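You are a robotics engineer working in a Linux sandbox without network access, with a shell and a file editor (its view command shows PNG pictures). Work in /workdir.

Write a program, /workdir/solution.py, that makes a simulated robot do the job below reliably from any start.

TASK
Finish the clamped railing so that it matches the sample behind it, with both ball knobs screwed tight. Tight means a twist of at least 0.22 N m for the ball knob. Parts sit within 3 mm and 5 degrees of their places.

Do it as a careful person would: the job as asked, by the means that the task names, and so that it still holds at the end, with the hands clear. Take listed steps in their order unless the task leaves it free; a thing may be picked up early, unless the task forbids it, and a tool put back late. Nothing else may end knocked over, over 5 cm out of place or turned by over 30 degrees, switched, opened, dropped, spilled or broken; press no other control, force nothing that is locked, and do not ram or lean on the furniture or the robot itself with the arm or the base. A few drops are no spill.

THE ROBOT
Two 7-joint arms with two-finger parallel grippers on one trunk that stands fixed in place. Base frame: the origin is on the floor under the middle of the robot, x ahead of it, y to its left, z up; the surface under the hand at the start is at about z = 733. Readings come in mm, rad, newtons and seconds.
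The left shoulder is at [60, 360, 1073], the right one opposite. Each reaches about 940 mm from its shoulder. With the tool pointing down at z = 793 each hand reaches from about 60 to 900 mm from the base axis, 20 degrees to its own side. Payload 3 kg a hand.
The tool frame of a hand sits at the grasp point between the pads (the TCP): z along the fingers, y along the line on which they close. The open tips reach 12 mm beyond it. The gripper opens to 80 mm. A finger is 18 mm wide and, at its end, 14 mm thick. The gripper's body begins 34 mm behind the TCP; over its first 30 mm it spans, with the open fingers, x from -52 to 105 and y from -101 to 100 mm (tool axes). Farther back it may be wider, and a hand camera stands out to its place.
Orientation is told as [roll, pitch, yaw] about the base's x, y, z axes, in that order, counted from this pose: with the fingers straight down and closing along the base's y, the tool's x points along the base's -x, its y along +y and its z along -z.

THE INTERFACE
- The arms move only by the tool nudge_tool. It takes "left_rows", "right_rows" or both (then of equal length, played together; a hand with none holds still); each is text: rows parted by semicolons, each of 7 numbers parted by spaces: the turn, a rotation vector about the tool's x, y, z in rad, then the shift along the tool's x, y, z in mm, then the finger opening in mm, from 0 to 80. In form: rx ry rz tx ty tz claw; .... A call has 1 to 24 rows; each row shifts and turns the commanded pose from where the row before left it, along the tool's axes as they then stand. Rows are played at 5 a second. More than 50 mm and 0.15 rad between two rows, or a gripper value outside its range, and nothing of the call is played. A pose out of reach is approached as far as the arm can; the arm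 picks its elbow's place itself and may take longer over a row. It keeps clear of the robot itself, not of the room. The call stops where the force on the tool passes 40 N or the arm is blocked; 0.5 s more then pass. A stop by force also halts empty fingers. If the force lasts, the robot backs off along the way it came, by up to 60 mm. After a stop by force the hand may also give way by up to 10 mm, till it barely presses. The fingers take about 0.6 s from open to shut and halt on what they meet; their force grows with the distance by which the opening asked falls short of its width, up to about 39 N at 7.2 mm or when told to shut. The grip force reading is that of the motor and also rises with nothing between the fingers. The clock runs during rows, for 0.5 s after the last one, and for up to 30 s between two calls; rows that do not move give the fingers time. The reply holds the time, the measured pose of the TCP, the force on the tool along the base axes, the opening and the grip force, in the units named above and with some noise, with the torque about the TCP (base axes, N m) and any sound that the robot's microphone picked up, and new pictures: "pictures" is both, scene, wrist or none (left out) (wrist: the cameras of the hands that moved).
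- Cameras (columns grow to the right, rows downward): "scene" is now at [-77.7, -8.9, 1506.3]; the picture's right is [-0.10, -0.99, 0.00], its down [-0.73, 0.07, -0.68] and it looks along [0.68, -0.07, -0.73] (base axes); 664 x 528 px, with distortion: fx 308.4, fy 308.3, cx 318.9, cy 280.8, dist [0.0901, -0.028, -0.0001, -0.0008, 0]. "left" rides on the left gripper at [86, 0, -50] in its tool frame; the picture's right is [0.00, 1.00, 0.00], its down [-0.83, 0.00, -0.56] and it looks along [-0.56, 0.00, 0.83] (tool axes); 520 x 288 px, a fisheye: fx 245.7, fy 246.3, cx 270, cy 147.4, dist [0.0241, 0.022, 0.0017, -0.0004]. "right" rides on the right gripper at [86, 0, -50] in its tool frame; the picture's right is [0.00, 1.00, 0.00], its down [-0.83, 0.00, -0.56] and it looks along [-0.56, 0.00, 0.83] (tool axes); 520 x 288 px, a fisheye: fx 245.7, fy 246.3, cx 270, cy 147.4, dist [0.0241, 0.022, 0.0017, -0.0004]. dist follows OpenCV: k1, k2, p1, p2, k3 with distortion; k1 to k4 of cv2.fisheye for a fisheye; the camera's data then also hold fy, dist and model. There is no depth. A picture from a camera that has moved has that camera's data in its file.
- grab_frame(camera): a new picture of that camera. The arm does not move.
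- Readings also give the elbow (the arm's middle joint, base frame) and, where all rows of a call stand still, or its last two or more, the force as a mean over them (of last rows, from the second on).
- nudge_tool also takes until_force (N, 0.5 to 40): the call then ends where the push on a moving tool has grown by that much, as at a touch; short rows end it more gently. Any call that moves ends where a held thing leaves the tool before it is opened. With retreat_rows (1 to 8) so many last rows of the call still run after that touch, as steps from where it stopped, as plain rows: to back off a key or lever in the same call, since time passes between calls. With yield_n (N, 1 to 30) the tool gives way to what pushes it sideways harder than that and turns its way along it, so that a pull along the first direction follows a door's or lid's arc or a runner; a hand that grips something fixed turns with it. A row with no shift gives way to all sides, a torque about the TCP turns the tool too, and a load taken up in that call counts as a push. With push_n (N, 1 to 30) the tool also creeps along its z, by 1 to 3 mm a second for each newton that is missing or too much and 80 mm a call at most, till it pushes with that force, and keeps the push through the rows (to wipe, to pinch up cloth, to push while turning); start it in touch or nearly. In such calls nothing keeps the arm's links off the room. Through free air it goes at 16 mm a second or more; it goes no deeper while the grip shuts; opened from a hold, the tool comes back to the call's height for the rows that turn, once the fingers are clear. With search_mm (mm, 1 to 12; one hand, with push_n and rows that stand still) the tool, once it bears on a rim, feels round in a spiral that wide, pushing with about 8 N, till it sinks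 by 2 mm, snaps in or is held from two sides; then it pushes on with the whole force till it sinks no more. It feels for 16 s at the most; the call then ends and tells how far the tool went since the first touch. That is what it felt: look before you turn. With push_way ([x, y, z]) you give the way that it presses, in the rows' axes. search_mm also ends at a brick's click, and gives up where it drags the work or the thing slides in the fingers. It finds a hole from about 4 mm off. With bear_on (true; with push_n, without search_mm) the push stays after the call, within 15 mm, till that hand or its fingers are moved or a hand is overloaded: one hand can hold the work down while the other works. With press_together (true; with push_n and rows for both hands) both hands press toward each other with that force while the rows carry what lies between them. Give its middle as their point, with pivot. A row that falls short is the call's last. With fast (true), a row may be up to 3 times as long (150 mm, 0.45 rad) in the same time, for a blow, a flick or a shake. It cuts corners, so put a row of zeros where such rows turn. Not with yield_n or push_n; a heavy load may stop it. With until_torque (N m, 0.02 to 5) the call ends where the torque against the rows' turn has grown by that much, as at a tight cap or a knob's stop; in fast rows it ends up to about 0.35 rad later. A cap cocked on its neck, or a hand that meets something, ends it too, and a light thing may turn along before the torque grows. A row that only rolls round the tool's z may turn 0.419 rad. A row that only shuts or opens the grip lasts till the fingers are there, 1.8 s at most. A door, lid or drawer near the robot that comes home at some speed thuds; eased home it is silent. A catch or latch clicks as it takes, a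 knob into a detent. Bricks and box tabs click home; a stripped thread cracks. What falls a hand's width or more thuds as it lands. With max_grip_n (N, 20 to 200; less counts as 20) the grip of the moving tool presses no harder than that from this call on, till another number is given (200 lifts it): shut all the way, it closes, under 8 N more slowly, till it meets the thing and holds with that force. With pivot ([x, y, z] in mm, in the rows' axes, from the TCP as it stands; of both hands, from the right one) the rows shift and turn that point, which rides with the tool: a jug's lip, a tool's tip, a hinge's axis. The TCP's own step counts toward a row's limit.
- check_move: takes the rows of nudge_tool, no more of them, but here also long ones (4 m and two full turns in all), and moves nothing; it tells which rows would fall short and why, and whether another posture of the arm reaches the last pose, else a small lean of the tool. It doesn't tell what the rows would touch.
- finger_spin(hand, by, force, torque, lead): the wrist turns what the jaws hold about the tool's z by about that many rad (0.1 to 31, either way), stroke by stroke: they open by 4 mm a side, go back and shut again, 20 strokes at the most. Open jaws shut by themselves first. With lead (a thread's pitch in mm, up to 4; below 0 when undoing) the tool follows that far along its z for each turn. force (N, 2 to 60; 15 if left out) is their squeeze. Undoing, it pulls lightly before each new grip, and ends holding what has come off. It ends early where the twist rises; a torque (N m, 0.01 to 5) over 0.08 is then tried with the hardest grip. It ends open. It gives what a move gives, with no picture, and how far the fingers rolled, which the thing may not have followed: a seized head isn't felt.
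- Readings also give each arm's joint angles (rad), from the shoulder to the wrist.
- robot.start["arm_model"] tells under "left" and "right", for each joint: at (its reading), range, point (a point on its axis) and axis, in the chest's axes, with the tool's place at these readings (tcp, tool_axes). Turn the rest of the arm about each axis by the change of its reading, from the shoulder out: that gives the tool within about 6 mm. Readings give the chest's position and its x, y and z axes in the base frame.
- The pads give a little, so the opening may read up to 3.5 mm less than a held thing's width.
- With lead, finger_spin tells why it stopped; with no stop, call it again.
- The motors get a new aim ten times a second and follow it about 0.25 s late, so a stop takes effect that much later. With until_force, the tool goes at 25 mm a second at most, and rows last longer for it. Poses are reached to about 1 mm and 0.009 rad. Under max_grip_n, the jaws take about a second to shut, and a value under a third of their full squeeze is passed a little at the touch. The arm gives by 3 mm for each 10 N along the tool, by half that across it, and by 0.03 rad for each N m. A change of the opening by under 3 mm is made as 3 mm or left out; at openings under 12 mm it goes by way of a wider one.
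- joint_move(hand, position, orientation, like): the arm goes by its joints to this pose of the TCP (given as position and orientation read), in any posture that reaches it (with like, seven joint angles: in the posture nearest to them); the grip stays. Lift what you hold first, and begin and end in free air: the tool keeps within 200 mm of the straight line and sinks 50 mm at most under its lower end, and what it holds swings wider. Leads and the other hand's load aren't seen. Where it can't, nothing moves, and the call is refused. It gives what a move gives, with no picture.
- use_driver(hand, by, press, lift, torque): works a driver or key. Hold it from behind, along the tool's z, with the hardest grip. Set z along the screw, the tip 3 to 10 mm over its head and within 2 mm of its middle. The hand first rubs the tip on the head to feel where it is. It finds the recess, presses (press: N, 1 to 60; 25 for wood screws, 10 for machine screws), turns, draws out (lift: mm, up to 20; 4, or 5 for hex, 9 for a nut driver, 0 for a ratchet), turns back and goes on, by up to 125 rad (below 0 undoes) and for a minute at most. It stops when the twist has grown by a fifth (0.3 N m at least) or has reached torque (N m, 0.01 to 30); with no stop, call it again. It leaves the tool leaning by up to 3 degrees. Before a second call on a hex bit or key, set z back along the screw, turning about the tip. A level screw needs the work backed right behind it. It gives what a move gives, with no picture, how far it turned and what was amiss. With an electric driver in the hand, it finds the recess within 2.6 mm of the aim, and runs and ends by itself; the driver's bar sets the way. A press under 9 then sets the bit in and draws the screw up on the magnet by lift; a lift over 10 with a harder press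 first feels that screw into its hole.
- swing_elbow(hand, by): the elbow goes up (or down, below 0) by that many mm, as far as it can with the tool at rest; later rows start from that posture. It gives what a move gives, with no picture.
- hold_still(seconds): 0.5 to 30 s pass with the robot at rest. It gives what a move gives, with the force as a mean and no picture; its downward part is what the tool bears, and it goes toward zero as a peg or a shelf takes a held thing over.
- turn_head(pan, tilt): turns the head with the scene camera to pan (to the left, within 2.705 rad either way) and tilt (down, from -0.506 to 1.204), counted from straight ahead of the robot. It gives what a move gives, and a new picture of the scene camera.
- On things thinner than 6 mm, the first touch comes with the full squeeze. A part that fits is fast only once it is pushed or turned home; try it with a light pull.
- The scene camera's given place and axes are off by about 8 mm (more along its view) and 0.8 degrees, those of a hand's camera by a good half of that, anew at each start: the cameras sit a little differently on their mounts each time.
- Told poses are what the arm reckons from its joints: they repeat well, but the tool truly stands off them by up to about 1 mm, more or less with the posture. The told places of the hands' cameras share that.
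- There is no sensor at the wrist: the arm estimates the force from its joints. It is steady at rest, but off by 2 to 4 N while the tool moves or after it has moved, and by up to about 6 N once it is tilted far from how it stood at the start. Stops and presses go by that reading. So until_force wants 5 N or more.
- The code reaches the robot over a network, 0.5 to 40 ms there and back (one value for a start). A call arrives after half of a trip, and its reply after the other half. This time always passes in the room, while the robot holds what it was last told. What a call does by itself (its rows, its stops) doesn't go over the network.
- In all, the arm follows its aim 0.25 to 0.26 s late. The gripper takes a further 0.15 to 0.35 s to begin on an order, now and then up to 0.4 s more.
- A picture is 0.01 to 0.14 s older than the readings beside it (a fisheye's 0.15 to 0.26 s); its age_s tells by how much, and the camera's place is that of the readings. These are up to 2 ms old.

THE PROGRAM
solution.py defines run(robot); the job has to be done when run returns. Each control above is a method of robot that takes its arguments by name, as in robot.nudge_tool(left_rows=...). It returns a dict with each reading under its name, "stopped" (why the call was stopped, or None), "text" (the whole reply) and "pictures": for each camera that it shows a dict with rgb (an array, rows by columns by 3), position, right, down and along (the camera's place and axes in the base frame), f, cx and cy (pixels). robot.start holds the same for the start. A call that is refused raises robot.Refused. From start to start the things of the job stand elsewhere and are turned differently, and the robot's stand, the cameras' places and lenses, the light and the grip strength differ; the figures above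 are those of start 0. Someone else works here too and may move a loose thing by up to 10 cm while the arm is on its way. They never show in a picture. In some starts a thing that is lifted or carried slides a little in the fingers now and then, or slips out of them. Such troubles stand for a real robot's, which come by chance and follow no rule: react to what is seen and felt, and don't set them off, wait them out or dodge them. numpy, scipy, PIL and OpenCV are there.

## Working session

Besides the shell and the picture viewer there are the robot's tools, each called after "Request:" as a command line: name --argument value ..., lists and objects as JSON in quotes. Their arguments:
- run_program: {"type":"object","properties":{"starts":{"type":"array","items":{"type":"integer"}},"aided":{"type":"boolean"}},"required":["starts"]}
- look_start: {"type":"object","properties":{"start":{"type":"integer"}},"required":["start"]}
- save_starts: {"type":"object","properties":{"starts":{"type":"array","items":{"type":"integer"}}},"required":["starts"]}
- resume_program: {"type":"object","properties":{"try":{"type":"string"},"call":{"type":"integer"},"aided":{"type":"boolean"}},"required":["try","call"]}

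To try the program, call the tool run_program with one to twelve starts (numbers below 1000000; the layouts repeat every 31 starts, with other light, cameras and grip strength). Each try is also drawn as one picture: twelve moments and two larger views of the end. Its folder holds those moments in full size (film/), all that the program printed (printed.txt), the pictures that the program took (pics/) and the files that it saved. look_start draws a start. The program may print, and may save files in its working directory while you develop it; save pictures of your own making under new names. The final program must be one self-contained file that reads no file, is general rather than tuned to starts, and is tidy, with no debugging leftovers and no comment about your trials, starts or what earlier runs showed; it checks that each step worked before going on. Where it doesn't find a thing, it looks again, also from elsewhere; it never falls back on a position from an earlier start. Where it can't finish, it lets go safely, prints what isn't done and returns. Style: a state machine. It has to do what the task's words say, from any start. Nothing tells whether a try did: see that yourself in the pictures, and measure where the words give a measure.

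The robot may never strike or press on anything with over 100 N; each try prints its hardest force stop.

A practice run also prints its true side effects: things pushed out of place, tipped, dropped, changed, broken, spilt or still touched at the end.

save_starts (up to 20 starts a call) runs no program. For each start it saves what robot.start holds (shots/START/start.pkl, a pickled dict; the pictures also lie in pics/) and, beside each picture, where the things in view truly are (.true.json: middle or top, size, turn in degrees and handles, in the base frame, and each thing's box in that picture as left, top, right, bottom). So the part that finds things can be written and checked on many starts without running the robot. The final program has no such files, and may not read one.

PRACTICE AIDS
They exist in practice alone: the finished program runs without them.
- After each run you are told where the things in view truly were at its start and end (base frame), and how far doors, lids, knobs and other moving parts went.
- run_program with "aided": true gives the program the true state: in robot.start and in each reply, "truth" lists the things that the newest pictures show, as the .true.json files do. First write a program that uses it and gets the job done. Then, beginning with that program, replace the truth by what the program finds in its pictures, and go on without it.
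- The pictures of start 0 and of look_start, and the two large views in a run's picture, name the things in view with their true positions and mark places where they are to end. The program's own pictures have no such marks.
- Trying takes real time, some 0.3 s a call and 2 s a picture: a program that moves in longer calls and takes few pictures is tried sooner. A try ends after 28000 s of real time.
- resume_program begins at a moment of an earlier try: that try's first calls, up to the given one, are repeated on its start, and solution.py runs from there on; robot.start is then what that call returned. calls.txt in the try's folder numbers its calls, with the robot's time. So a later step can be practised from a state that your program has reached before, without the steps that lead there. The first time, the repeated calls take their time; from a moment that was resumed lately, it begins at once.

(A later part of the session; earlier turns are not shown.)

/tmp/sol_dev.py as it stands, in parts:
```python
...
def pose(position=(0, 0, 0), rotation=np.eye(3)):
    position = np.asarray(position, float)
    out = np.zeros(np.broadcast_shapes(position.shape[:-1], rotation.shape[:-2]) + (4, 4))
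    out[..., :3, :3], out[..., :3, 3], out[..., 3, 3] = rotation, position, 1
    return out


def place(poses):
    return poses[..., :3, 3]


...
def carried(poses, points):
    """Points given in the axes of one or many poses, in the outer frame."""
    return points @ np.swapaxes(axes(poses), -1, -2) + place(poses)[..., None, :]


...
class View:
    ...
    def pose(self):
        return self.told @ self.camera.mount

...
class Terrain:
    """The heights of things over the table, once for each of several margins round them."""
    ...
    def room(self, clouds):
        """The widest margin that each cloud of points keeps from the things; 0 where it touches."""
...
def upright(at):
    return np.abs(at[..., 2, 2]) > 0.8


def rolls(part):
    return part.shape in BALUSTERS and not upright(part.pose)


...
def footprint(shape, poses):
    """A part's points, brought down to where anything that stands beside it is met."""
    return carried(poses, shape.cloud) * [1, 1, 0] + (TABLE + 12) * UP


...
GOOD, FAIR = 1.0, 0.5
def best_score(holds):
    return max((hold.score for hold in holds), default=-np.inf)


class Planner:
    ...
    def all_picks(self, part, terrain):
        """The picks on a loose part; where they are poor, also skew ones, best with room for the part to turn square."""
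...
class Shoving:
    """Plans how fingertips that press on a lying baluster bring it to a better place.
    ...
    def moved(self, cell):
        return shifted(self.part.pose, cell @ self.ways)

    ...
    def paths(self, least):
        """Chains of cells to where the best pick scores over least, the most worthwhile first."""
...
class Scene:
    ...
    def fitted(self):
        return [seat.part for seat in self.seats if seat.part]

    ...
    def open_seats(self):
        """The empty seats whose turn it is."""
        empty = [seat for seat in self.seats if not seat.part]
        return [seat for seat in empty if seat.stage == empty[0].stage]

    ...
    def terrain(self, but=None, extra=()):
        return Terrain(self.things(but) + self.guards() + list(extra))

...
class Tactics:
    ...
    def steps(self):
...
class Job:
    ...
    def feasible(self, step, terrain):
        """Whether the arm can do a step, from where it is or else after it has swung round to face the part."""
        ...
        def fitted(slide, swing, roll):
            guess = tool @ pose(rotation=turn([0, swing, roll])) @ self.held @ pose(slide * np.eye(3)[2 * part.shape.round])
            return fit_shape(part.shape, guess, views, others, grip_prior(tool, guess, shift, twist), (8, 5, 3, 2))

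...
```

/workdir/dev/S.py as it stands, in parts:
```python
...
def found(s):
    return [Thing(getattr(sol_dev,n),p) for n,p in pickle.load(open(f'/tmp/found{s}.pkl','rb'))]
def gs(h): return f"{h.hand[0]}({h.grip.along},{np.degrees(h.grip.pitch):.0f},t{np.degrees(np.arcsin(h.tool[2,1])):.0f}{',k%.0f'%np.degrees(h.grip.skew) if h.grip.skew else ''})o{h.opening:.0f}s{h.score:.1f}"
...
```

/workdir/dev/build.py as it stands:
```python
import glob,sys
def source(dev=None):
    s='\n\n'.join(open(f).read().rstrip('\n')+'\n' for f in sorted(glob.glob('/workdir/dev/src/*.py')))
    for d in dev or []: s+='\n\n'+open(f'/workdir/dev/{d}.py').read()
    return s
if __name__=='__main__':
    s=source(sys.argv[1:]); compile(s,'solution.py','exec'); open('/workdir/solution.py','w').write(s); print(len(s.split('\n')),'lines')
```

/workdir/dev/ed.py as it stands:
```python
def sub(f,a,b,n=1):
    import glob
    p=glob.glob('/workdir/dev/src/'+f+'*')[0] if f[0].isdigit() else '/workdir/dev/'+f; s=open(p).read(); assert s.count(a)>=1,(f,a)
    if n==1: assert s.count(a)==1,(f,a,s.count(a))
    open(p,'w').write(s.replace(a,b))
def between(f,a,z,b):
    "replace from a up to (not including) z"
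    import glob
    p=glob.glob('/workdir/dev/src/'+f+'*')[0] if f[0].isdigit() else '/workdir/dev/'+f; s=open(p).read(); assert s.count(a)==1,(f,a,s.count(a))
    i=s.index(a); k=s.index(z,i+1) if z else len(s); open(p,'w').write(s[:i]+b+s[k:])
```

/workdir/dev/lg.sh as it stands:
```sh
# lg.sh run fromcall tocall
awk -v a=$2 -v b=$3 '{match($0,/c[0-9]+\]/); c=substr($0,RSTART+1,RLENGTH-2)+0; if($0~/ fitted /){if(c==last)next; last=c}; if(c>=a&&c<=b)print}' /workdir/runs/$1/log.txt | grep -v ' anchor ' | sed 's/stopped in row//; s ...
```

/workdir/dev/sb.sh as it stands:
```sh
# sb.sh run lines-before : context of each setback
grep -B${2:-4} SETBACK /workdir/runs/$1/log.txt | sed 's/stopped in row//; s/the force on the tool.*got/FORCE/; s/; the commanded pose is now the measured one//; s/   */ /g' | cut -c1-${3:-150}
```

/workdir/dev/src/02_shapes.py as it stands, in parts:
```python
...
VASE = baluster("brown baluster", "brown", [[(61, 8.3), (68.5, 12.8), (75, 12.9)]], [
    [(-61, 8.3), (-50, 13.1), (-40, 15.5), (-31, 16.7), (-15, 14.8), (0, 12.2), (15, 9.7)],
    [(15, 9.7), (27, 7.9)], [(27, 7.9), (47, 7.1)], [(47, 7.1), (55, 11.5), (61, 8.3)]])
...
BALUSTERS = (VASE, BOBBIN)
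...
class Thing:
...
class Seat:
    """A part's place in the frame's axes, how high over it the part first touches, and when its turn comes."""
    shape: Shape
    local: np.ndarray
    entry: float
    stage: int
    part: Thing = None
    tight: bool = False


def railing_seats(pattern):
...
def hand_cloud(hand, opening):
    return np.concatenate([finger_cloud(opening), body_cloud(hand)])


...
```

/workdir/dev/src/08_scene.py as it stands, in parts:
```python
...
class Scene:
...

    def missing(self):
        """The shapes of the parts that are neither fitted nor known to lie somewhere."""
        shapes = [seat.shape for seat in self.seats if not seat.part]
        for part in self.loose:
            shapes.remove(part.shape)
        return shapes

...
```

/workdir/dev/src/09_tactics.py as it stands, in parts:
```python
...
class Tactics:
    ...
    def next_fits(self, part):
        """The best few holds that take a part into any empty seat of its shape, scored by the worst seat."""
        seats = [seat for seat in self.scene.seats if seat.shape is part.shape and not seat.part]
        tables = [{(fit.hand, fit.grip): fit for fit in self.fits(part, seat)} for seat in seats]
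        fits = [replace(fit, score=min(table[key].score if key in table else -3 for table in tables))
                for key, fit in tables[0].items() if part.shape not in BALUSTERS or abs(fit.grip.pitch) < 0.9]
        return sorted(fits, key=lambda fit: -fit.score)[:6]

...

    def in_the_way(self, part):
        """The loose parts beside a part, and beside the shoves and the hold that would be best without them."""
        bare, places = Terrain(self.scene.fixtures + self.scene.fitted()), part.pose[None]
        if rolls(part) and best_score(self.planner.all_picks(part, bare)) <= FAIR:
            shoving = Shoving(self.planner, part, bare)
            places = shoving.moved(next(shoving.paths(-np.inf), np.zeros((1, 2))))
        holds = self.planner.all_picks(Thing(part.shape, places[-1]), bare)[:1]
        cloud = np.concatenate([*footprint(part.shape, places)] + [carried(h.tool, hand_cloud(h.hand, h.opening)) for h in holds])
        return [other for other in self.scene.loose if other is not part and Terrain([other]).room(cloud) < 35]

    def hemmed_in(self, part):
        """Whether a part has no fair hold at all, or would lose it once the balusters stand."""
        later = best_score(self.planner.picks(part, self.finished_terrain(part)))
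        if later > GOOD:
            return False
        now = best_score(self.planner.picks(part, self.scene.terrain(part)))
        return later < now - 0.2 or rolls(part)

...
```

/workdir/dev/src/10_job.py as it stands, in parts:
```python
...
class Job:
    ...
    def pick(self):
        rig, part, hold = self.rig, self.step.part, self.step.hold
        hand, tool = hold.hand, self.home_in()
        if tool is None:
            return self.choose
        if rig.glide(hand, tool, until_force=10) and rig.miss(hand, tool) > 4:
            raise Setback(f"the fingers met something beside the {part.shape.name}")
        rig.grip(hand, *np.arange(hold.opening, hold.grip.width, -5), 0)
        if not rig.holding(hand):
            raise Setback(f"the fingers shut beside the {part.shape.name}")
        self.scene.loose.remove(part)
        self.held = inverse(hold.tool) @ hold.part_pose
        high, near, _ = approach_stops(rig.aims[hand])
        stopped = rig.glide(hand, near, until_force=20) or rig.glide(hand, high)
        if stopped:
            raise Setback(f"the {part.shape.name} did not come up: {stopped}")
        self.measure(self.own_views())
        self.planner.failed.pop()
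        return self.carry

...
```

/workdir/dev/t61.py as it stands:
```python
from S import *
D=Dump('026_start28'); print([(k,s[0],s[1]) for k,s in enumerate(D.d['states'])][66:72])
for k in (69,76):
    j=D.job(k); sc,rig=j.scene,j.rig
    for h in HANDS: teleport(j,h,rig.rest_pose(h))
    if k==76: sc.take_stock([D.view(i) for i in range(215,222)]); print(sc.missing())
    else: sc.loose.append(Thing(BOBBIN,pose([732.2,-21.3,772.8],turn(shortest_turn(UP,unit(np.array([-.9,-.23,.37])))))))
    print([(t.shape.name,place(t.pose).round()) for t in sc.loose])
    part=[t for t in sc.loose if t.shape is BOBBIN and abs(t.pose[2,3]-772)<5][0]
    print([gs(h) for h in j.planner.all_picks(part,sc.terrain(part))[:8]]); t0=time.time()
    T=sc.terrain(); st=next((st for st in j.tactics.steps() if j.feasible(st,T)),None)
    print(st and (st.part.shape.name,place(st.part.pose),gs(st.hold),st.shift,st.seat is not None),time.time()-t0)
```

```bash
cd /workdir/dev; export OMP_NUM_THREADS=1 OPENBLAS_NUM_THREADS=1; cat > /tmp/e5.py <<'EOF'
import sys; sys.path.insert(0,'/workdir/dev')
from ed import *
sub('02','''    stage: int
    part: Thing = None
    tight: bool = False
''','''    stage: int
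    part: Thing = None
    tight: bool = False
    emptied: bool = False
''')
sub('08','''    def missing(self):''','''    def take(self, part):
        """Notes that a part has left the table or its seat."""
        self.loose = [other for other in self.loose if other is not part]
        for seat in self.seats:
            if seat.part is part:
                seat.part, seat.emptied = None, True

    def missing(self):''')
sub('10','self.scene.loose.remove(part)','self.scene.take(part)')
sub('09','if seat.shape is part.shape and not seat.part]','if seat.shape is part.shape and seat.part in (None, part)]')
between('09','    def in_the_way(self, part):','    def hemmed_in','''    def way_free(self, part, terrain):
        """The space that the best way of getting hold of a part takes, with any shoves before it; None if there is no way."""
        places = part.pose[None]
        if rolls(part) and best_score(self.planner.all_picks(part, terrain)) <= FAIR:
            shoving = Shoving(self.planner, part, terrain)
            places = shoving.moved(next(shoving.paths(-np.inf), np.zeros((1, 2))))
        for hold in self.planner.all_picks(Thing(part.shape, places[-1]), terrain):
            return np.concatenate([*footprint(part.shape, places), carried(hold.tool, hand_cloud(hold.hand, hold.opening))])
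        return None

    def in_the_way(self, part):
        """The loose parts that keep the hands from a part; or else the fitted balusters, each once, if only they do."""
        scene = self.scene
        space = self.way_free(part, Terrain(scene.fixtures + scene.fitted()))
        if space is not None:
            return [other for other in scene.loose if other is not part and Terrain([other]).room(space) < 35]
        standing = [seat.part for seat in scene.seats if seat.part and not seat.emptied]
        if standing and scene.open_seats()[0].stage == 0 and self.way_free(part, Terrain(scene.fixtures)) is not None:
            return sorted(standing, key=lambda other: np.linalg.norm(place(other.pose - part.pose)))
        return []

''')
EOF
python3 /tmp/e5.py; cat >> t61.py <<'EOF'
    while k==76 and st and st.part is not part:
        sc.take(st.part); t0=time.time(); T=sc.terrain(); st=next((st for st in j.tactics.steps() if j.feasible(st,T)),None)
        print(st and (st.part.shape.name,place(st.part.pose),gs(st.hold),st.shift,st.seat is not None),time.time()-t0)
EOF
sed -i 's/for k in (69,76)/for k in (76,)/' t61.py; timeout 560 python3 t61.py;  cat /tmp/t18_all.txt | tail -n +17
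```

```text
[(66, 'carry', 447), (67, 'back_off', 448), (68, 'survey', 452), (69, 'choose', 488), (70, 'pick', 489), (71, 'carry', 499)]
[]
[('teal baluster', array([733., -21., 773.])), ('top rail', array([566.,  61., 746.])), ('ball knob', array([ 572., -275.,  761.])), ('ball knob', array([ 488., -270.,  761.]))]
[]
('brown baluster', array([689.78,   0.01, 844.11]), 'l(71,45,t0)o50s2.1', None, False) 3.8914711475372314
('teal baluster', array([732.51, -21.14, 772.58]), 'l(94.0,-29,t-21)o80s0.5', array([23.24,  6.  ,  0.  ]), False) 13.631945133209229
16 tol_ SHOVE[-12.   1.]brl(-31,14,t-1)o0s1.4 brr_ brl> brr> brl_ brl> ter> ter> tol> bar> bal> DONE 30s
17 brl> brl> brl_ brl> ter> ter> tor> bar> bar> DONE 13s
18 brl> brl_ brr> brr_ brl> ter> ter> ^ tor> bar> bal> DONE 19s
```

```bash
cd /workdir/dev; export OMP_NUM_THREADS=1 OPENBLAS_NUM_THREADS=1; cat > /tmp/c3.py <<'EOF'
import sys; sys.path.insert(0,'/workdir/dev')
from S import *
for s in range(31):
    for t in found(s):
        if t.shape is VASE and (abs(t.pose[2,2]+.04)>.03 or t.pose[2,3]>752): print(s,place(t.pose),t.pose[2,2])
EOF
python3 /tmp/c3.py; grep -n "rolls(" src/*
```

```text
5 [681.7  -89.24 758.83] 0.18848714156701904
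13 [585.86   5.36 760.13] 0.19174670676548114
26 [571.53  81.08 760.47] 0.19648272566190775
30 [615.24   5.56 758.75] 0.1823724620128843
src/06_grips.py:117:def rolls(part):
src/06_grips.py:242:        if best_score(holds) <= FAIR and rolls(part):
src/09_tactics.py:52:        propped = [other for other in self.scene.loose if other is not part and rolls(other)
src/09_tactics.py:59:        if rolls(part) and best_score(self.planner.all_picks(part, terrain)) <= FAIR:
src/09_tactics.py:83:        return later < now - 0.2 or rolls(part)
src/09_tactics.py:108:        if rolls(part):
```

```bash
cd /workdir/dev; export OMP_NUM_THREADS=1 OPENBLAS_NUM_THREADS=1; cat > /tmp/e6.py <<'EOF'
import sys; sys.path.insert(0,'/workdir/dev')
from ed import *
sub('06','''def rolls(part):
    return part.shape in BALUSTERS and not upright(part.pose)
''','''def lying_baluster(part):
    return part.shape in BALUSTERS and not upright(part.pose)


def rolls(part):
    return part.shape in BALUSTERS and abs(part.pose[2, 2]) < 0.25
''')
sub('09','if other is not part and rolls(other)','if other is not part and lying_baluster(other)')
sub('09','now - 0.2 or rolls(part)','now - 0.2 or lying_baluster(part)')
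EOF
python3 /tmp/e6.py; timeout 560 python3 t61.py;  cat /tmp/t18_all.txt | tail -n +20
```

```text
[(66, 'carry', 447), (67, 'back_off', 448), (68, 'survey', 452), (69, 'choose', 488), (70, 'pick', 489), (71, 'carry', 499)]
[]
[('teal baluster', array([733., -21., 773.])), ('top rail', array([566.,  61., 746.])), ('ball knob', array([ 572., -275.,  761.])), ('ball knob', array([ 488., -270.,  761.]))]
[]
('brown baluster', array([689.78,   0.01, 844.11]), 'l(71,45,t0)o50s2.1', None, False) 2.5199222564697266
('teal baluster', array([732.51, -21.14, 772.58]), 'l(42,-30,t6)o24s-0.7', None, False) 1.7840394973754883
19 SHOVE[ -7. -10.]brl(68,-14,t1)o0s1.3 SHOVE[-17.  -2.]brl(37,-14,t1)o0s0.6 SHOVE[-13.   2.]brl(37,-14,t1)o0s1.1 SHOVE[-13.   2.]brl(37,-29,t2)o0s0.5 SHOVE[-26.   5.]brr(37,43,t-0)o0s0.9 brl> brl(71,30,t0)o50s0.8> brr_ brl> ter> ter> tor> bar> bar> DONE 117s
```

```bash
cd /workdir/dev; export OMP_NUM_THREADS=1 OPENBLAS_NUM_THREADS=1; pkill -f t18.py; cat /tmp/t18_all.txt | tail -n +21; python3 build.py tail_log; cp -r src /tmp/src_v8; nohup python3 t18.py $(seq 20 30) $(seq 0 19) > /tmp/t18_all.txt 2>&1 &
(for i in $(seq 1 10); do sleep 120; top -b -n1 | head -12 | tail -6 >> /tmp/top.txt; done) >/dev/null 2>&1 &
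```

```text
2435 lines
```

Request:
run_program --starts '[25,56,87,27,58,89,12,32,50,35,31,34]' --aided true

```text
start 25: the program did not end by itself; ended at 655 s after 210 calls; force stops 0; side effects: none; picture: runs/027_start25/film.png
truly, at the start (base frame, mm): brown vase baluster middle [728.0, 306.0, 749.0], turned -48.0 degrees; teal bobbin baluster middle [760.0, -410.0, 828.0], turned -90.0 degrees; brown vase baluster middle [613.0, 11.0, 749.0], turned 174.0 degrees; teal bobbin baluster middle [830.0, -410.0, 828.0], turned -90.0 degrees; brown vase baluster middle [855.0, -22.0, 749.0], turned -12.0 degrees; top rail middle [699.0, -35.0, 746.0], turned -95.0 degrees; ball knob middle [577.0, -239.0, 757.0], turned -112.0 degrees; ball knob middle [632.0, -490.0, 757.0], turned -128.0 degrees
truly, at the end (base frame, mm): brown vase baluster middle [790.0, 12.0, 844.0], turned -171.0 degrees; teal bobbin baluster middle [761.0, -410.0, 828.0], turned -90.0 degrees; brown vase baluster middle [790.0, -212.0, 844.0], turned 37.0 degrees; teal bobbin baluster middle [790.0, -156.0, 844.0], turned -36.0 degrees; brown vase baluster middle [882.0, -29.0, 749.0], turned 158.0 degrees; top rail middle [532.0, 62.0, 746.0], turned -105.0 degrees; ball knob middle [577.0, -239.0, 757.0], turned -112.0 degrees; ball knob middle [632.0, -490.0, 757.0], turned -128.0 degrees
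Setback: the teal baluster did not come up: stopped in row 5 (right hand): the held thing left the tool; the commanded pose is now the measured one.

start 56: the program ran to its end; ended at 1618 s after 504 calls; force stops 0; side effects: none; picture: runs/027_start56/film.png
truly, at the start (base frame, mm): brown vase baluster middle [728.0, 306.0, 749.0], turned -48.0 degrees; teal bobbin baluster middle [760.0, -410.0, 828.0], turned -90.0 degrees; brown vase baluster middle [613.0, 11.0, 749.0], turned 174.0 degrees; teal bobbin baluster middle [830.0, -410.0, 828.0], turned -90.0 degrees; brown vase baluster middle [855.0, -22.0, 749.0], turned -12.0 degrees; top rail middle [699.0, -35.0, 746.0], turned -95.0 degrees; ball knob middle [577.0, -239.0, 757.0], turned -112.0 degrees; ball knob middle [632.0, -490.0, 757.0], turned -128.0 degrees
truly, at the end (base frame, mm): brown vase baluster middle [790.0, -100.0, 844.0], turned 107.0 degrees; teal bobbin baluster middle [790.0, -44.0, 844.0], turned -168.0 degrees; brown vase baluster middle [790.0, 12.0, 844.0], turned 125.0 degrees; teal bobbin baluster middle [790.0, -156.0, 844.0], turned -40.0 degrees; brown vase baluster middle [790.0, -212.0, 844.0], turned -163.0 degrees; top rail middle [790.0, -100.0, 932.0], turned -90.0 degrees; ball knob middle [790.0, -278.0, 969.0], turned -123.0 degrees; ball knob middle [790.0, 78.0, 969.0], turned -106.0 degrees
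Setback: the brown baluster did not come up: stopped in row 4 (right hand): the held thing left the tool; the commanded pose is now the measured one.
Setback: the brown baluster did not come up: stopped in row 4 (right hand): the held thing left the tool; the commanded pose is now the measured one.
Setback: the brown baluster did not stay where it was laid.
Setback: the ball knob did not come up: stopped in row 8 (right hand): the held thing left the tool; the commanded pose is now the measured one.
The railing is finished and both ball knobs are tight.

start 87: the simulator could not run this start; take another

start 27: the program ran to its end; ended at 1646 s after 471 calls; force stops 0; side effects: none; picture: runs/027_start27/film.png
truly, at the start (base frame, mm): brown vase baluster middle [668.0, 274.0, 749.0], turned 92.0 degrees; teal bobbin baluster middle [710.0, -310.0, 828.0], turned -90.0 degrees; brown vase baluster middle [508.0, 210.0, 749.0], turned 125.0 degrees; teal bobbin baluster middle [780.0, -310.0, 828.0], turned -90.0 degrees; brown vase baluster middle [811.0, 18.0, 749.0], turned 9.0 degrees; top rail middle [586.0, 30.0, 746.0], turned -88.0 degrees; ball knob middle [616.0, -264.0, 757.0], turned -95.0 degrees; ball knob middle [601.0, -362.0, 757.0], turned -142.0 degrees
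truly, at the end (base frame, mm): brown vase baluster middle [740.0, -112.0, 844.0], turned 38.0 degrees; teal bobbin baluster middle [740.0, 55.0, 844.0], turned -172.0 degrees; brown vase baluster middle [740.0, -1.0, 844.0], turned 78.0 degrees; teal bobbin baluster middle [740.0, -56.0, 844.0], turned -51.0 degrees; brown vase baluster middle [740.0, 111.0, 844.0], turned 64.0 degrees; top rail middle [740.0, 1.0, 932.0], turned -90.0 degrees; ball knob middle [740.0, -178.0, 969.0], turned -92.0 degrees; ball knob middle [740.0, 178.0, 969.0], turned -97.0 degrees
The railing is finished and both ball knobs are tight.

start 58: the program ran to its end; ended at 2548 s after 791 calls; force stops 0; side effects: none; picture: runs/027_start58/film.png
truly, at the start (base frame, mm): brown vase baluster middle [668.0, 274.0, 749.0], turned 92.0 degrees; teal bobbin baluster middle [710.0, -310.0, 828.0], turned -90.0 degrees; brown vase baluster middle [508.0, 210.0, 749.0], turned 125.0 degrees; teal bobbin baluster middle [780.0, -310.0, 828.0], turned -90.0 degrees; brown vase baluster middle [811.0, 18.0, 749.0], turned 9.0 degrees; top rail middle [586.0, 30.0, 746.0], turned -88.0 degrees; ball knob middle [616.0, -264.0, 757.0], turned -95.0 degrees; ball knob middle [601.0, -362.0, 757.0], turned -142.0 degrees
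truly, at the end (base frame, mm): brown vase baluster middle [740.0, 0.0, 844.0], turned 74.0 degrees; teal bobbin baluster middle [740.0, -56.0, 844.0], turned -54.0 degrees; brown vase baluster middle [740.0, 111.0, 844.0], turned 113.0 degrees; teal bobbin baluster middle [740.0, 56.0, 844.0], turned 165.0 degrees; brown vase baluster middle [740.0, -112.0, 844.0], turned -64.0 degrees; top rail middle [740.0, 0.0, 932.0], turned -90.0 degrees; ball knob middle [740.0, 178.0, 969.0], turned -7.0 degrees; ball knob middle [740.0, -178.0, 969.0], turned -121.0 degrees
Setback: the fingers met something beside the brown baluster.
Setback: the fingers met something beside the brown baluster.
Setback: the fingers met something beside the brown baluster.
Setback: the fingers met something beside the brown baluster.
Setback: the fingers met something beside the brown baluster.
Setback: the fingers met something beside the brown baluster.
Setback: the fingers met something beside the brown baluster.
Setback: the fingers met something beside the brown baluster.
Setback: the fingers met something beside the brown baluster.
Setback: the fingers met something beside the brown baluster.
Setback: the ball knob is no longer where it was.
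The railing is finished and both ball knobs are tight.

start 89: the program ran to its end; ended at 1971 s after 596 calls; force stops 0; side effects: none; picture: runs/027_start89/film.png
truly, at the start (base frame, mm): brown vase baluster middle [668.0, 274.0, 749.0], turned 92.0 degrees; teal bobbin baluster middle [710.0, -310.0, 828.0], turned -90.0 degrees; brown vase baluster middle [508.0, 210.0, 749.0], turned 125.0 degrees; teal bobbin baluster middle [780.0, -310.0, 828.0], turned -90.0 degrees; brown vase baluster middle [811.0, 18.0, 749.0], turned 9.0 degrees; top rail middle [586.0, 30.0, 746.0], turned -88.0 degrees; ball knob middle [616.0, -264.0, 757.0], turned -95.0 degrees; ball knob middle [601.0, -362.0, 757.0], turned -142.0 degrees
truly, at the end (base frame, mm): brown vase baluster middle [740.0, 0.0, 844.0], turned 159.0 degrees; teal bobbin baluster middle [740.0, -56.0, 844.0], turned 175.0 degrees; brown vase baluster middle [740.0, 112.0, 844.0], turned 108.0 degrees; teal bobbin baluster middle [740.0, 55.0, 844.0], turned -96.0 degrees; brown vase baluster middle [740.0, -112.0, 844.0], turned 98.0 degrees; top rail middle [740.0, 0.0, 932.0], turned -90.0 degrees; ball knob middle [740.0, -178.0, 969.0], turned -94.0 degrees; ball knob middle [740.0, 178.0, 969.0], turned -59.0 degrees
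Setback: the brown baluster did not come up: stopped in row 4 (left hand): the held thing left the tool; the commanded pose is now the measured one.
Setback: the right hand did not get there: stopped in row 5 (right hand): the held thing left the tool; the commanded pose is now the measured one.
Setback: the ball knob did not come up: stopped in row 4 (right hand): the held thing left the tool; the commanded pose is now the measured one.
The railing is finished and both ball knobs are tight.

start 12: the program ran to its end; ended at 1287 s after 382 calls; force stops 0; side effects: none; picture: runs/027_start12/film.png
truly, at the start (base frame, mm): brown vase baluster middle [611.0, 202.0, 749.0], turned 49.0 degrees; teal bobbin baluster middle [710.0, -360.0, 828.0], turned -90.0 degrees; brown vase baluster middle [795.0, 56.0, 749.0], turned -172.0 degrees; teal bobbin baluster middle [780.0, -360.0, 828.0], turned -90.0 degrees; brown vase baluster middle [674.0, 318.0, 749.0], turned -69.0 degrees; top rail middle [634.0, -59.0, 746.0], turned -90.0 degrees; ball knob middle [571.0, -305.0, 757.0], turned -115.0 degrees; ball knob middle [713.0, -440.0, 757.0], turned -105.0 degrees
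truly, at the end (base frame, mm): brown vase baluster middle [740.0, -50.0, 844.0], turned 31.0 degrees; teal bobbin baluster middle [740.0, 6.0, 844.0], turned -53.0 degrees; brown vase baluster middle [740.0, -162.0, 844.0], turned 49.0 degrees; teal bobbin baluster middle [740.0, -106.0, 844.0], turned -54.0 degrees; brown vase baluster middle [740.0, 61.0, 844.0], turned 139.0 degrees; top rail middle [741.0, -49.0, 932.0], turned -90.0 degrees; ball knob middle [740.0, 128.0, 969.0], turned -96.0 degrees; ball knob middle [740.0, -228.0, 969.0], turned -101.0 degrees
The railing is finished and both ball knobs are tight.

start 32: the program ran to its end; ended at 1738 s after 581 calls; force stops 0; side effects: none; picture: runs/027_start32/film.png
truly, at the start (base frame, mm): brown vase baluster middle [828.0, 330.0, 749.0], turned -107.0 degrees; teal bobbin baluster middle [660.0, -310.0, 828.0], turned -90.0 degrees; brown vase baluster middle [519.0, 285.0, 749.0], turned -155.0 degrees; teal bobbin baluster middle [730.0, -310.0, 828.0], turned -90.0 degrees; brown vase baluster middle [799.0, -90.0, 749.0], turned -19.0 degrees; top rail middle [561.0, -32.0, 746.0], turned -73.0 degrees; ball knob middle [517.0, -275.0, 757.0], turned -87.0 degrees; ball knob middle [484.0, -357.0, 757.0], turned -65.0 degrees
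truly, at the end (base frame, mm): brown vase baluster middle [690.0, 0.0, 844.0], turned 92.0 degrees; teal bobbin baluster middle [690.0, 56.0, 844.0], turned -53.0 degrees; brown vase baluster middle [690.0, 112.0, 844.0], turned 115.0 degrees; teal bobbin baluster middle [690.0, -56.0, 844.0], turned -51.0 degrees; brown vase baluster middle [690.0, -112.0, 844.0], turned 161.0 degrees; top rail middle [690.0, -1.0, 932.0], turned -90.0 degrees; ball knob middle [690.0, -178.0, 969.0], turned -85.0 degrees; ball knob middle [690.0, 178.0, 969.0], turned 39.0 degrees
Setback: the left hand did not get there: stopped in row 5 (left hand): the held thing left the tool; the commanded pose is now the measured one.
Setback: the left hand did not get there: stopped in row 11 (left hand): the held thing left the tool; the commanded pose is now the measured one.
Setback: the ball knob did not come up: stopped in row 7 (left hand): the held thing left the tool; the commanded pose is now the measured one.
The railing is finished and both ball knobs are tight.

start 50: the program ran to its end; ended at 1914 s after 571 calls; force stops 0; side effects: none; picture: runs/027_start50/film.png
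truly, at the start (base frame, mm): brown vase baluster middle [596.0, 156.0, 749.0], turned -90.0 degrees; teal bobbin baluster middle [660.0, -510.0, 828.0], turned -90.0 degrees; brown vase baluster middle [754.0, 170.0, 749.0], turned -112.0 degrees; teal bobbin baluster middle [730.0, -510.0, 828.0], turned -90.0 degrees; brown vase baluster middle [796.0, 26.0, 749.0], turned -127.0 degrees; top rail middle [511.0, -122.0, 746.0], turned 65.0 degrees; ball knob middle [552.0, -367.0, 757.0], turned -6.0 degrees; ball knob middle [506.0, -434.0, 757.0], turned -146.0 degrees
truly, at the end (base frame, mm): brown vase baluster middle [691.0, -88.0, 844.0], turned -85.0 degrees; teal bobbin baluster middle [690.0, -144.0, 844.0], turned -36.0 degrees; brown vase baluster middle [690.0, -200.0, 844.0], turned -41.0 degrees; teal bobbin baluster middle [690.0, -256.0, 844.0], turned -38.0 degrees; brown vase baluster middle [690.0, -312.0, 844.0], turned 175.0 degrees; top rail middle [690.0, -200.0, 932.0], turned 90.0 degrees; ball knob middle [690.0, -378.0, 969.0], turned -8.0 degrees; ball knob middle [690.0, -22.0, 969.0], turned 126.0 degrees
Setback: the left hand did not get there: stopped in row 22 (left hand): the held thing left the tool; the commanded pose is now the measured one.
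Setback: the left hand did not get there: stopped in row 13 (left hand): the held thing left the tool; the commanded pose is now the measured one.
Setback: the ball knob is no longer where it was.
Setback: the right hand did not get there: stopped in row 10 (right hand): the held thing left the tool; the commanded pose is now the measured one.
The railing is finished and both ball knobs are tight.

start 35: the program ran to its end; ended at 1288 s after 352 calls; force stops 0; side effects: none; picture: runs/027_start35/film.png
truly, at the start (base frame, mm): brown vase baluster middle [523.0, 227.0, 749.0], turned 82.0 degrees; teal bobbin baluster middle [660.0, -310.0, 828.0], turned -90.0 degrees; brown vase baluster middle [735.0, -25.0, 749.0], turned -177.0 degrees; teal bobbin baluster middle [730.0, -310.0, 828.0], turned -90.0 degrees; brown vase baluster middle [418.0, 82.0, 749.0], turned 142.0 degrees; top rail middle [578.0, -30.0, 746.0], turned -89.0 degrees; ball knob middle [467.0, -188.0, 757.0], turned -71.0 degrees; ball knob middle [508.0, -294.0, 757.0], turned -133.0 degrees
truly, at the end (base frame, mm): brown vase baluster middle [690.0, 0.0, 844.0], turned 28.0 degrees; teal bobbin baluster middle [690.0, -56.0, 844.0], turned -48.0 degrees; brown vase baluster middle [690.0, 112.0, 844.0], turned -80.0 degrees; teal bobbin baluster middle [690.0, 56.0, 844.0], turned -48.0 degrees; brown vase baluster middle [690.0, -112.0, 844.0], turned -130.0 degrees; top rail middle [690.0, -1.0, 932.0], turned -90.0 degrees; ball knob middle [690.0, -178.0, 969.0], turned -80.0 degrees; ball knob middle [690.0, 178.0, 969.0], turned -104.0 degrees
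The railing is finished and both ball knobs are tight.

start 31: the program ran to its end; ended at 968 s after 300 calls; force stops 0; side effects: none; picture: runs/027_start31/film.png
truly, at the start (base frame, mm): brown vase baluster middle [463.0, -63.0, 749.0], turned -34.0 degrees; teal bobbin baluster middle [660.0, -410.0, 828.0], turned -90.0 degrees; brown vase baluster middle [792.0, 26.0, 749.0], turned -166.0 degrees; teal bobbin baluster middle [730.0, -410.0, 828.0], turned -90.0 degrees; brown vase baluster middle [820.0, 231.0, 749.0], turned 36.0 degrees; top rail middle [555.0, -91.0, 746.0], turned -84.0 degrees; ball knob middle [497.0, -349.0, 757.0], turned -84.0 degrees; ball knob middle [645.0, -516.0, 757.0], turned -97.0 degrees
truly, at the end (base frame, mm): brown vase baluster middle [690.0, 12.0, 844.0], turned 133.0 degrees; teal bobbin baluster middle [690.0, -44.0, 844.0], turned -37.0 degrees; brown vase baluster middle [690.0, -212.0, 844.0], turned 53.0 degrees; teal bobbin baluster middle [690.0, -156.0, 844.0], turned -40.0 degrees; brown vase baluster middle [690.0, -100.0, 844.0], turned 26.0 degrees; top rail middle [690.0, -100.0, 932.0], turned -90.0 degrees; ball knob middle [690.0, 78.0, 969.0], turned -60.0 degrees; ball knob middle [690.0, -278.0, 969.0], turned -85.0 degrees
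The railing is finished and both ball knobs are tight.

start 34: the program ran to its end; ended at 1343 s after 409 calls; force stops 0; side effects: none; picture: runs/027_start34/film.png
truly, at the start (base frame, mm): brown vase baluster middle [695.0, -42.0, 749.0], turned 178.0 degrees; teal bobbin baluster middle [710.0, -460.0, 828.0], turned -90.0 degrees; brown vase baluster middle [871.0, 199.0, 749.0], turned -97.0 degrees; teal bobbin baluster middle [780.0, -460.0, 828.0], turned -90.0 degrees; brown vase baluster middle [635.0, 227.0, 749.0], turned 121.0 degrees; top rail middle [564.0, -153.0, 746.0], turned 77.0 degrees; ball knob middle [571.0, -431.0, 757.0], turned -98.0 degrees; ball knob middle [479.0, -417.0, 757.0], turned -75.0 degrees
truly, at the end (base frame, mm): brown vase baluster middle [739.0, -38.0, 844.0], turned -80.0 degrees; teal bobbin baluster middle [741.0, -94.0, 844.0], turned -41.0 degrees; brown vase baluster middle [740.0, -150.0, 844.0], turned 80.0 degrees; teal bobbin baluster middle [740.0, -206.0, 844.0], turned -42.0 degrees; brown vase baluster middle [740.0, -262.0, 844.0], turned 35.0 degrees; top rail middle [740.0, -150.0, 932.0], turned 90.0 degrees; ball knob middle [740.0, -328.0, 969.0], turned -83.0 degrees; ball knob middle [740.0, 28.0, 969.0], turned 62.0 degrees
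Setback: the brown baluster did not follow the fingertips.
Setback: the ball knob is no longer where it was.
The railing is finished and both ball knobs are tight.
```

```bash
cd /workdir; cat /tmp/top.txt | head -30; echo; cat /tmp/t18_all.txt; ls -la runs/027_start25 runs/027_start87 2>&1 | head -30; cat runs/027_start25/printed.txt; tail -5 runs/027_start25/calls.txt | cut -c1-200; grep -v "fit#" runs/027_start25/log.txt | cut -c1-220 | tail -70
```

```text
  PID USER      PR  NI    VIRT    RES    SHR S  %CPU  %MEM     TIME+ COMMAND
10679 agent     20   0  555708 252456  47788 R  94.0   6.2   1:55.92 python3.13
   15 root      20   0       0      0      0 I   4.9   0.0   0:07.32 rcu_preem+
    1 root      10 -10   71780  18016   9888 S   0.0   0.4   3:17.99 process_a+
    2 root      20   0       0      0      0 S   0.0   0.0   0:00.01 kthreadd
    3 root      20   0       0      0      0 S   0.0   0.0   0:00.00 pool_work+
  PID USER      PR  NI    VIRT    RES    SHR S  %CPU  %MEM     TIME+ COMMAND
10679 agent     20   0  577368 274380  47788 R  82.7   6.7   3:45.72 python3.13
  428 root      20   0   31544  25964   5640 S   4.9   0.6   4:50.60 python3.13
10806 agent     20   0  528540 147820  51272 S   4.9   3.6   0:01.71 python3.13
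    1 root      10 -10   81940  26244   9888 S   0.0   0.6   3:19.16 process_a+
    2 root      20   0       0      0      0 S   0.0   0.0   0:00.01 kthreadd
  PID USER      PR  NI    VIRT    RES    SHR S  %CPU  %MEM     TIME+ COMMAND
10679 agent     20   0  646508 343676  47788 R  16.0   8.4   4:31.75 python3.13
10726 agent     20   0  670856 292316  53984 R  16.0   7.2   0:23.87 python3.13
10743 agent     20   0  617148 239472  53824 R  16.0   5.9   0:20.02 python3.13
10751 agent     20   0  623096 245200  53720 R  16.0   6.0   0:14.69 python3.13
10759 agent     20   0  624344 246492  53752 R  16.0   6.0   0:13.33 python3.13
  PID USER      PR  NI    VIRT    RES    SHR S  %CPU  %MEM     TIME+ COMMAND
10710 agent     20   0  638020 259864  54228 R  49.4   6.4   0:47.09 python3.13
10780 agent     20   0  614116 236352  53716 R  49.4   5.8   0:37.34 python3.13
10751 agent     20   0  632808 254120  53784 R  35.9   6.2   0:20.53 python3.13
10798 agent     20   0  631952 253408  53956 R  35.9   6.2   0:29.66 python3.13
10679 agent     20   0  685432 382704  47788 R  17.9   9.4   5:01.30 python3.13
  PID USER      PR  NI    VIRT    RES    SHR S  %CPU  %MEM     TIME+ COMMAND
10702 agent     20   0  697588 319216  53960 R  15.3   7.8   1:01.98 python3.13
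10710 agent     20   0  638020 259940  54228 R  15.3   6.4   1:00.96 python3.13
10751 agent     20   0  671652 293308  54040 R  15.3   7.2   0:46.36 python3.13
10780 agent     20   0  632652 254048  53832 R  15.3   6.2   0:45.73 python3.13
10788 agent     20   0  658876 280584  54096 R  15.3   6.9   0:39.71 python3.13

20 brr(-71,0,t0)o34s0.9_ SHOVE[-8. 35.]brr(-94.0,14,t-0)o80s2.2 brl(71,30,t6)o40s0.6_ brr> brr> brr(71,45,t0)o34s0.9> ter> ter> tor> bar> bar> DONE 77s
21 SHOVE[  5. -11.]brr(37,21,t-1)o0s0.8 brr(36,0,t24)o30s0.5_ brr> brr_ brr> brr_ brr> ter> ter> tor> bar> bar> DONE 75s
22 brl(-71,-30,t-6)o40s0.9_ brl> brl_ brr> brl_ brl> ter> ter> tor> bar> bar> DONE 21s
23 brl_ brl> brl_ brr> brl(71,30,t0)o40s0.7> ter> ter> tor> bar> bar_ bal> DONE 43s
24 brr_ brr(-31,0,t-16,k20)o45s0.6_ brr> brr> brr_ brr> ter> ter> tor> bar> bar> DONE 22s
25 tor_ SHOVE[  4. -38.]brr(37,29,t-2)o0s0.2 SHOVE[12. -3.]brr(68,-14,t2)o0s0.6 SHOVE[ -7. -60.]brr(37,29,t-2)o0s1.2 brr(36,0,t-12)o21s-0.7_ brr> brl_ brr> brr_ brl> ter> ter> tor> bar> bar_ bal> DONE 869s
26 brr_ brl_ brl> brl> brl_ brl> ter> ter> tol> bar> bar_ bal> DONE 63s
runs/027_start25:
total 1304
drwxr-xr-x   4 agent agent    4096 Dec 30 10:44 .
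drwxr-xr-x 109 agent agent    4096 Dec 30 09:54 ..
-rw-r--r--   1 agent agent    4676 Jan  1  1970 calls.txt
drwxr-xr-x   2 agent agent    4096 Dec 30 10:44 film
-rw-r--r--   1 agent agent 1169256 Jan  1  1970 film.png
-rw-r--r--   1 agent agent    7367 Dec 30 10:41 log.txt
drwxr-xr-x   2 agent agent    4096 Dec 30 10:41 pics
-rw-r--r--   1 agent agent     149 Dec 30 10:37 printed.txt
-rw-r--r--   1 agent agent  124437 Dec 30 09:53 solution.py

runs/027_start87:
total 160
drwxr-xr-x   4 agent agent   4096 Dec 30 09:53 .
drwxr-xr-x 109 agent agent   4096 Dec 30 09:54 ..
drwxr-xr-x   2 agent agent  12288 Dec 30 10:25 .link
-rw-r--r--   1 agent agent   9119 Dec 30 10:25 log.txt
drwxr-xr-x   2 agent agent   4096 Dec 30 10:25 pics
-rw-r--r--   1 agent agent      0 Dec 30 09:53 printed.txt
-rw-r--r--   1 agent agent 124437 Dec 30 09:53 solution.py
Setback: the teal baluster did not come up: stopped in row 5 (right hand): the held thing left the tool; the commanded pose is now the measured one.
206 648.3 s nudge_tool
207 649.1 s grab_frame
208 652.9 s nudge_tool
209 653.1 s grab_frame
210 654.6 s nudge_tool
[0s c0] STUDY
[83s c40]     cpu 20
[83s c40] CHOOSE
[83s c41] PICK top rail [699.5 -34.1 746.2] r(0,0,t-0)o60s1.7   
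[122s c51] CARRY
[125s c52] LAY_DOWN top rail [698.9 -35.8 840.6] r(0,0,t-0)o71s2.4   
[128s c55]     nudge_tool right {'until_force': 8} -> stopped in row 8 (right hand): the force on the tool changed by as much as was asked; the commanded pose now lies on the row's line, as far along as the tool got [531
[128s c55]     lower -> -0.2
[135s c59] CHOOSE
[140s c61]     cpu 37
[140s c61] SHOVE brown baluster [855.4 -21.9 748.5] r(37,29,t-2)o0s-0.2   (array([18.7, -4.3,  0. ]), array([11.7, -2.7,  0. ]))
[183s c67]     q [0.19, 1.16, 0.25, 1.17, -0.13, 0.34, -3.35] solve [0.29, 1.14, 0.12, 1.17, 0.13, 0.34, -3.5]
[185s c68]       glide [842.6 -56.8 774.3] at [842.6 -56.5 774.1] F [-2.   1.6  1.6]
[187s c69]     nudge_tool right {'until_force': 8} -> stopped in row 9 (right hand): the force on the tool changed by as much as was asked; the commanded pose now lies on the row's line, as far along as the tool got [844
[187s c69]       glide [842.6 -56.8 758.3] at [844.1 -57.2 770.1] F [-0.7  0.4  1.9]
[194s c72] CHOOSE
[204s c75]     cpu 53
[204s c75] PICK brown baluster [613.5  11.6 748.9] l(71,30,t0)o40s1.0 seat  
[252s c85] CARRY
[261s c87] FIT brown baluster [612.4  10.9 843. ] l(71,30,t-1)o50s1.8 seat  
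[267s c92]     lower -> -0.4
[267s c92] RELEASE
[274s c97] CHOOSE
[287s c102]     cpu 109
[287s c102] PICK brown baluster [728.9 305.2 749.8] l(-31,0,t-0)o57s2.6   
[307s c112] CARRY
[313s c113] LAY_DOWN brown baluster [727.9 305.5 844.6] l(-31,0,t0)o57s2.4   
[318s c116]     nudge_tool left {'until_force': 8} -> stopped in row 8 (left hand): the force on the tool changed by as much as was asked; the commanded pose now lies on the row's line, as far along as the tool got [558.
[318s c116]     lower -> 0.5
[325s c120] CHOOSE
[329s c122]     cpu 53
[329s c122] PICK brown baluster [530.  300.8 749. ] r(71,45,t0)o50s2.0 seat  
[386s c133] CARRY
[400s c136] FIT brown baluster [530.8 301.4 842.4] r(71,45,t0)o50s2.4 seat  
[408s c141]     lower -> -0.9
[408s c141] RELEASE
[416s c146] CHOOSE
[427s c149]     cpu 111
[427s c149] PICK teal baluster [ 830.1 -410.2  827.8] r(71,90,t0)o50s2.6 seat  
[477s c159] CARRY
[486s c161] FIT teal baluster [ 830.7 -409.5  922.4] r(71,90,t0)o50s2.4 seat  
[495s c166]     lower -> -0.5
[495s c166] RELEASE
[503s c171] CHOOSE
[512s c174]     cpu 73
[512s c174] PICK teal baluster [ 760.3 -410.2  827.6] r(71,75,t-0)o50s2.3 seat  
[562s c183]     nudge_tool right {} -> stopped in row 5 (right hand): the held thing left the tool; the commanded pose is now the measured one [ 759.5 -408.8  974.4] F [-1.3  0.4 -1.6] w 0.0   
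[562s c183] SETBACK the teal baluster did not come up: stopped in row 5 (right hand): the held thing left the tool; the commanded pose is now the measured one
[562s c183] BACK_OFF
[571s c187] SURVEY
[608s c204] CHOOSE
[608s c205]     cpu 82
[608s c205] PICK teal baluster [ 761.4 -409.3  827.5] r(71,75,t-0)o50s2.3 seat  
```

```bash
cd /workdir; s=58; grep -E "SHOVE|PICK brown|SETBACK|nudge_tool.*until_force': 10" runs/027_start$s/log.txt | sed 's/stopped in row//; s/the force on the tool.*got/FORCE/; s/; the commanded pose is now the measured one//; s/   */ /g' | cut -c1-170 | head -56; for s in 58 50 34; do echo == $s; grep -B3 -A0 "SETBACK the ball knob is no" runs/027_start$s/log.txt | cut -c1-170;  grep "PICK ball" runs/027_start$s/log.txt | cut -c1-120; done
```

```text
[80s c41] SHOVE brown baluster [810.4 17.3 748.7] r(37,29,t-2)o0s-1.2 (array([-13.9, 95. , 0. ]), array([-13.9, 95. , 0. ]))
[170s c56] SHOVE brown baluster [796.7 111. 748.3] l(37,-7,t2)o0s1.3 SWING (array([ 7.6, 13.3, 0. ]), array([ 4.1, 12.8, 0. ]))
[230s c71] SHOVE brown baluster [792.9 118.9 748. ] l(37,-7,t2)o0s1.6 SWING (array([9.4, 1.7, 0. ]), array([5.9, 1.1, 0. ]))
[266s c86] SHOVE brown baluster [797.6 119.2 747.8] l(37,-7,t2)o0s-0.1 SWING (array([-2. , 11.8, 0. ]), array([-2. , 11.8, 0. ]))
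[330s c101] SHOVE brown baluster [795.3 126.2 747.7] l(68,-14,t2)o0s1.3 (array([11.8, 2.1, 0. ]), array([5.9, 1. , 0. ]))
[392s c115] SHOVE brown baluster [791.3 126.2 747.6] l(68,-14,t2)o0s1.4 (array([11.8, 2.1, 0. ]), array([5.9, 1.1, 0. ]))
[454s c128] SHOVE brown baluster [813.2 128.2 747.8] l(68,-14,t2)o0s1.0 (array([-11.9, -1.5, 0. ]), array([-6. , -0.7, 0. ]))
[515s c141] PICK brown baluster [823.5 129.5 748. ] l(-71,-45,t12)o40s0.4 
[577s c164] PICK brown baluster [419.5 -39.5 748.8] l(71,45,t0)o50s2.1 seat 
[640s c191] PICK brown baluster [507.5 210.2 748.7] r(-31,0,t0)o57s2.6 
[696s c213] PICK brown baluster [449.7 120.4 748.8] r(71,45,t0)o50s2.2 seat 
[791s c240] PICK brown baluster [668.7 274. 748.8] l(-31,0,t-0)o57s2.6 
[806s c246] nudge_tool left {'until_force': 10} -> 3 (left hand): FORCE [637.9 273.4 765.3] F [0.1 1.8 2.9] w 56.9 
[806s c246] SETBACK the fingers met something beside the brown baluster
[854s c268] PICK brown baluster [668.5 273.9 748.7] l(-31,0,t0)o57s2.4 
[880s c275] nudge_tool left {'until_force': 10} -> 3 (left hand): FORCE [637.3 273.5 765.5] F [-1.1 0.2 2.3] w 56.9 
[880s c275] SETBACK the fingers met something beside the brown baluster
[933s c299] PICK brown baluster [668.7 274. 748.5] l(-31,0,t0)o57s1.8 
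[954s c305] nudge_tool left {'until_force': 10} -> 3 (left hand): FORCE [637.5 273.1 765.4] F [ 0.7 -0.7 1.2] w 56.9 
[954s c305] SETBACK the fingers met something beside the brown baluster
[1004s c328] PICK brown baluster [668.5 274. 748.8] l(0,0,t0)o42s1.8 
[1028s c334] nudge_tool left {'until_force': 10} -> 3 (left hand): FORCE [669.8 273.9 765.4] F [-0.9 -1.5 2. ] w 41.9 
[1028s c334] SETBACK the fingers met something beside the brown baluster
[1082s c358] PICK brown baluster [668.5 274.2 748.4] l(-31,-30,t0)o57s1.7 
[1114s c365] nudge_tool left {'until_force': 10} -> 3 (left hand): FORCE [635.5 273.6 767.9] F [ 0.5 -0.7 1.3] w 56.7 
[1114s c365] SETBACK the fingers met something beside the brown baluster
[1168s c389] PICK brown baluster [668.7 274.1 748.3] l(-31,0,t-0)o57s1.6 
[1196s c396] nudge_tool left {'until_force': 10} -> 3 (left hand): FORCE [637.8 273.9 765.4] F [0. 0.4 1.7] w 56.7 
[1196s c396] SETBACK the fingers met something beside the brown baluster
[1250s c420] PICK brown baluster [668.6 273.8 748.5] l(0,0,t-0)o42s1.5 
[1283s c427] nudge_tool left {'until_force': 10} -> 4 (left hand): FORCE [668.6 274.1 765.2] F [-0.6 0.6 1.8] w 41.9 
[1283s c427] SETBACK the fingers met something beside the brown baluster
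[1335s c450] PICK brown baluster [668.7 274.3 748.6] l(-71,0,t-6)o40s1.4 
[1387s c470] PICK brown baluster [540.3 361.5 748.8] l(71,45,t0)o50s2.4 seat 
[1400s c476] nudge_tool left {'until_force': 10} -> 4 (left hand): FORCE [616.5 362.7 761.9] F [-0.5 1.8 2.2] w 49.6 
[1400s c476] SETBACK the fingers met something beside the brown baluster
[1452s c501] PICK brown baluster [540.2 361.6 748.7] l(71,45,t0)o50s1.6 seat 
[1470s c507] nudge_tool left {'until_force': 10} -> 3 (left hand): FORCE [616.6 362.4 762.3] F [-1.3 2. 1.9] w 49.6 
[1470s c507] SETBACK the fingers met something beside the brown baluster
[1520s c530] PICK brown baluster [540.4 361.7 748.4] l(71,45,t0)o50s0.8 seat 
[1538s c536] nudge_tool left {'until_force': 10} -> 4 (left hand): FORCE [617.2 362.4 762.8] F [-0.3 1.5 1.9] w 49.8 
[1538s c536] SETBACK the fingers met something beside the brown baluster
[1591s c561] PICK brown baluster [539.9 361.5 748.4] l(-31,0,t0)o57s2.7 
[1636s c581] PICK brown baluster [510. 359.9 748.8] l(71,45,t0)o50s2.4 seat 
[1865s c687] SETBACK the ball knob is no longer where it was
[1949s c726] nudge_tool right {'until_force': 10} -> 6 (right hand): FORCE [ 739.8 -178.1 982.4] F [-1.5 -2.3 0.7] w 37.4 
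[2260s c777] nudge_tool left {'until_force': 10} -> 6 (left hand): FORCE [740. 178. 982.3] F [-0.5 0.5 1.6] w 37.9 
== 58
[1857s c683] PICK ball knob [ 601.  -362.8  760.4] r(0,90,t-0)o63s2.9 seat  
[1861s c685]       fit#148 refit KNOB [220] sup 1.00 n 53 err 0.4 moved [-0.1  0.4 -0. ] 0.4
[1865s c687]       fit#149 refit KNOB [220, 221] sup 0.50 n 53 err 0.4 moved [ 0. -0. -0.] 0.0
[1865s c687] SETBACK the ball knob is no longer where it was
[1857s c683] PICK ball knob [ 601.  -362.8  760.4] r(0,90,t-0)o63s2.9 seat  
[1910s c709] PICK ball knob [ 633.1 -436.1  761.1] r(0,90,t-0)o63s2.8 seat  
[2179s c740] PICK ball knob [ 616.1 -264.2  760.9] r(0,90,t-0)o63s2.7   
[2221s c760] PICK ball knob [ 569.  -199.9  760.9] l(0,90,t0)o63s2.8 seat  
== 50
[1201s c409] PICK ball knob [ 551.  -367.1  761.2] r(0,90,t-0)o63s2.8 seat  
[1205s c411]       fit#157 refit KNOB [130] sup 0.98 n 50 err 0.4 moved [ 0.4  0.2 -0. ] 0.5
[1209s c413]       fit#158 refit KNOB [130, 131] sup 0.47 n 50 err 0.4 moved [-0. -0. -0.] 0.1
[1209s c413] SETBACK the ball knob is no longer where it was
[1201s c409] PICK ball knob [ 551.  -367.1  761.2] r(0,90,t-0)o63s2.8 seat  
[1254s c435] PICK ball knob [ 548.  -276.6  761.1] r(0,90,t0)o63s2.9 seat  
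[1493s c464] PICK ball knob [ 505.7 -433.3  760.8] r(0,90,t-0)o63s2.8 seat  
[1559s c497] PICK ball knob [ 557.9 -179.6  753.1] r(0,11,t-0)o63s1.3   
[1618s c519] PICK ball knob [ 549.9 -198.9  752.8] l(0,35,t-0)o63s2.6   
[1671s c542] PICK ball knob [ 549.7 -160.3  760.9] l(0,90,t0)o63s2.8 seat  
== 34
[796s c324] PICK ball knob [ 479.3 -418.2  760.7] r(0,90,t-0)o63s2.8 seat  
[800s c326]       fit#81 refit KNOB [108] sup 1.00 n 53 err 0.4 moved [-0.   0.7 -0. ] 0.8
[803s c328]       fit#82 refit KNOB [108, 109] sup 0.53 n 53 err 0.4 moved [ 0.  0. -0.] 0.1
[803s c328] SETBACK the ball knob is no longer where it was
[796s c324] PICK ball knob [ 479.3 -418.2  760.7] r(0,90,t-0)o63s2.8 seat  
[847s c351] PICK ball knob [ 570.6 -431.7  760.7] r(0,90,t0)o63s2.8 seat  
[1112s c380] PICK ball knob [ 428.9 -427.2  760.3] r(0,90,t-0)o63s2.5 seat  
```

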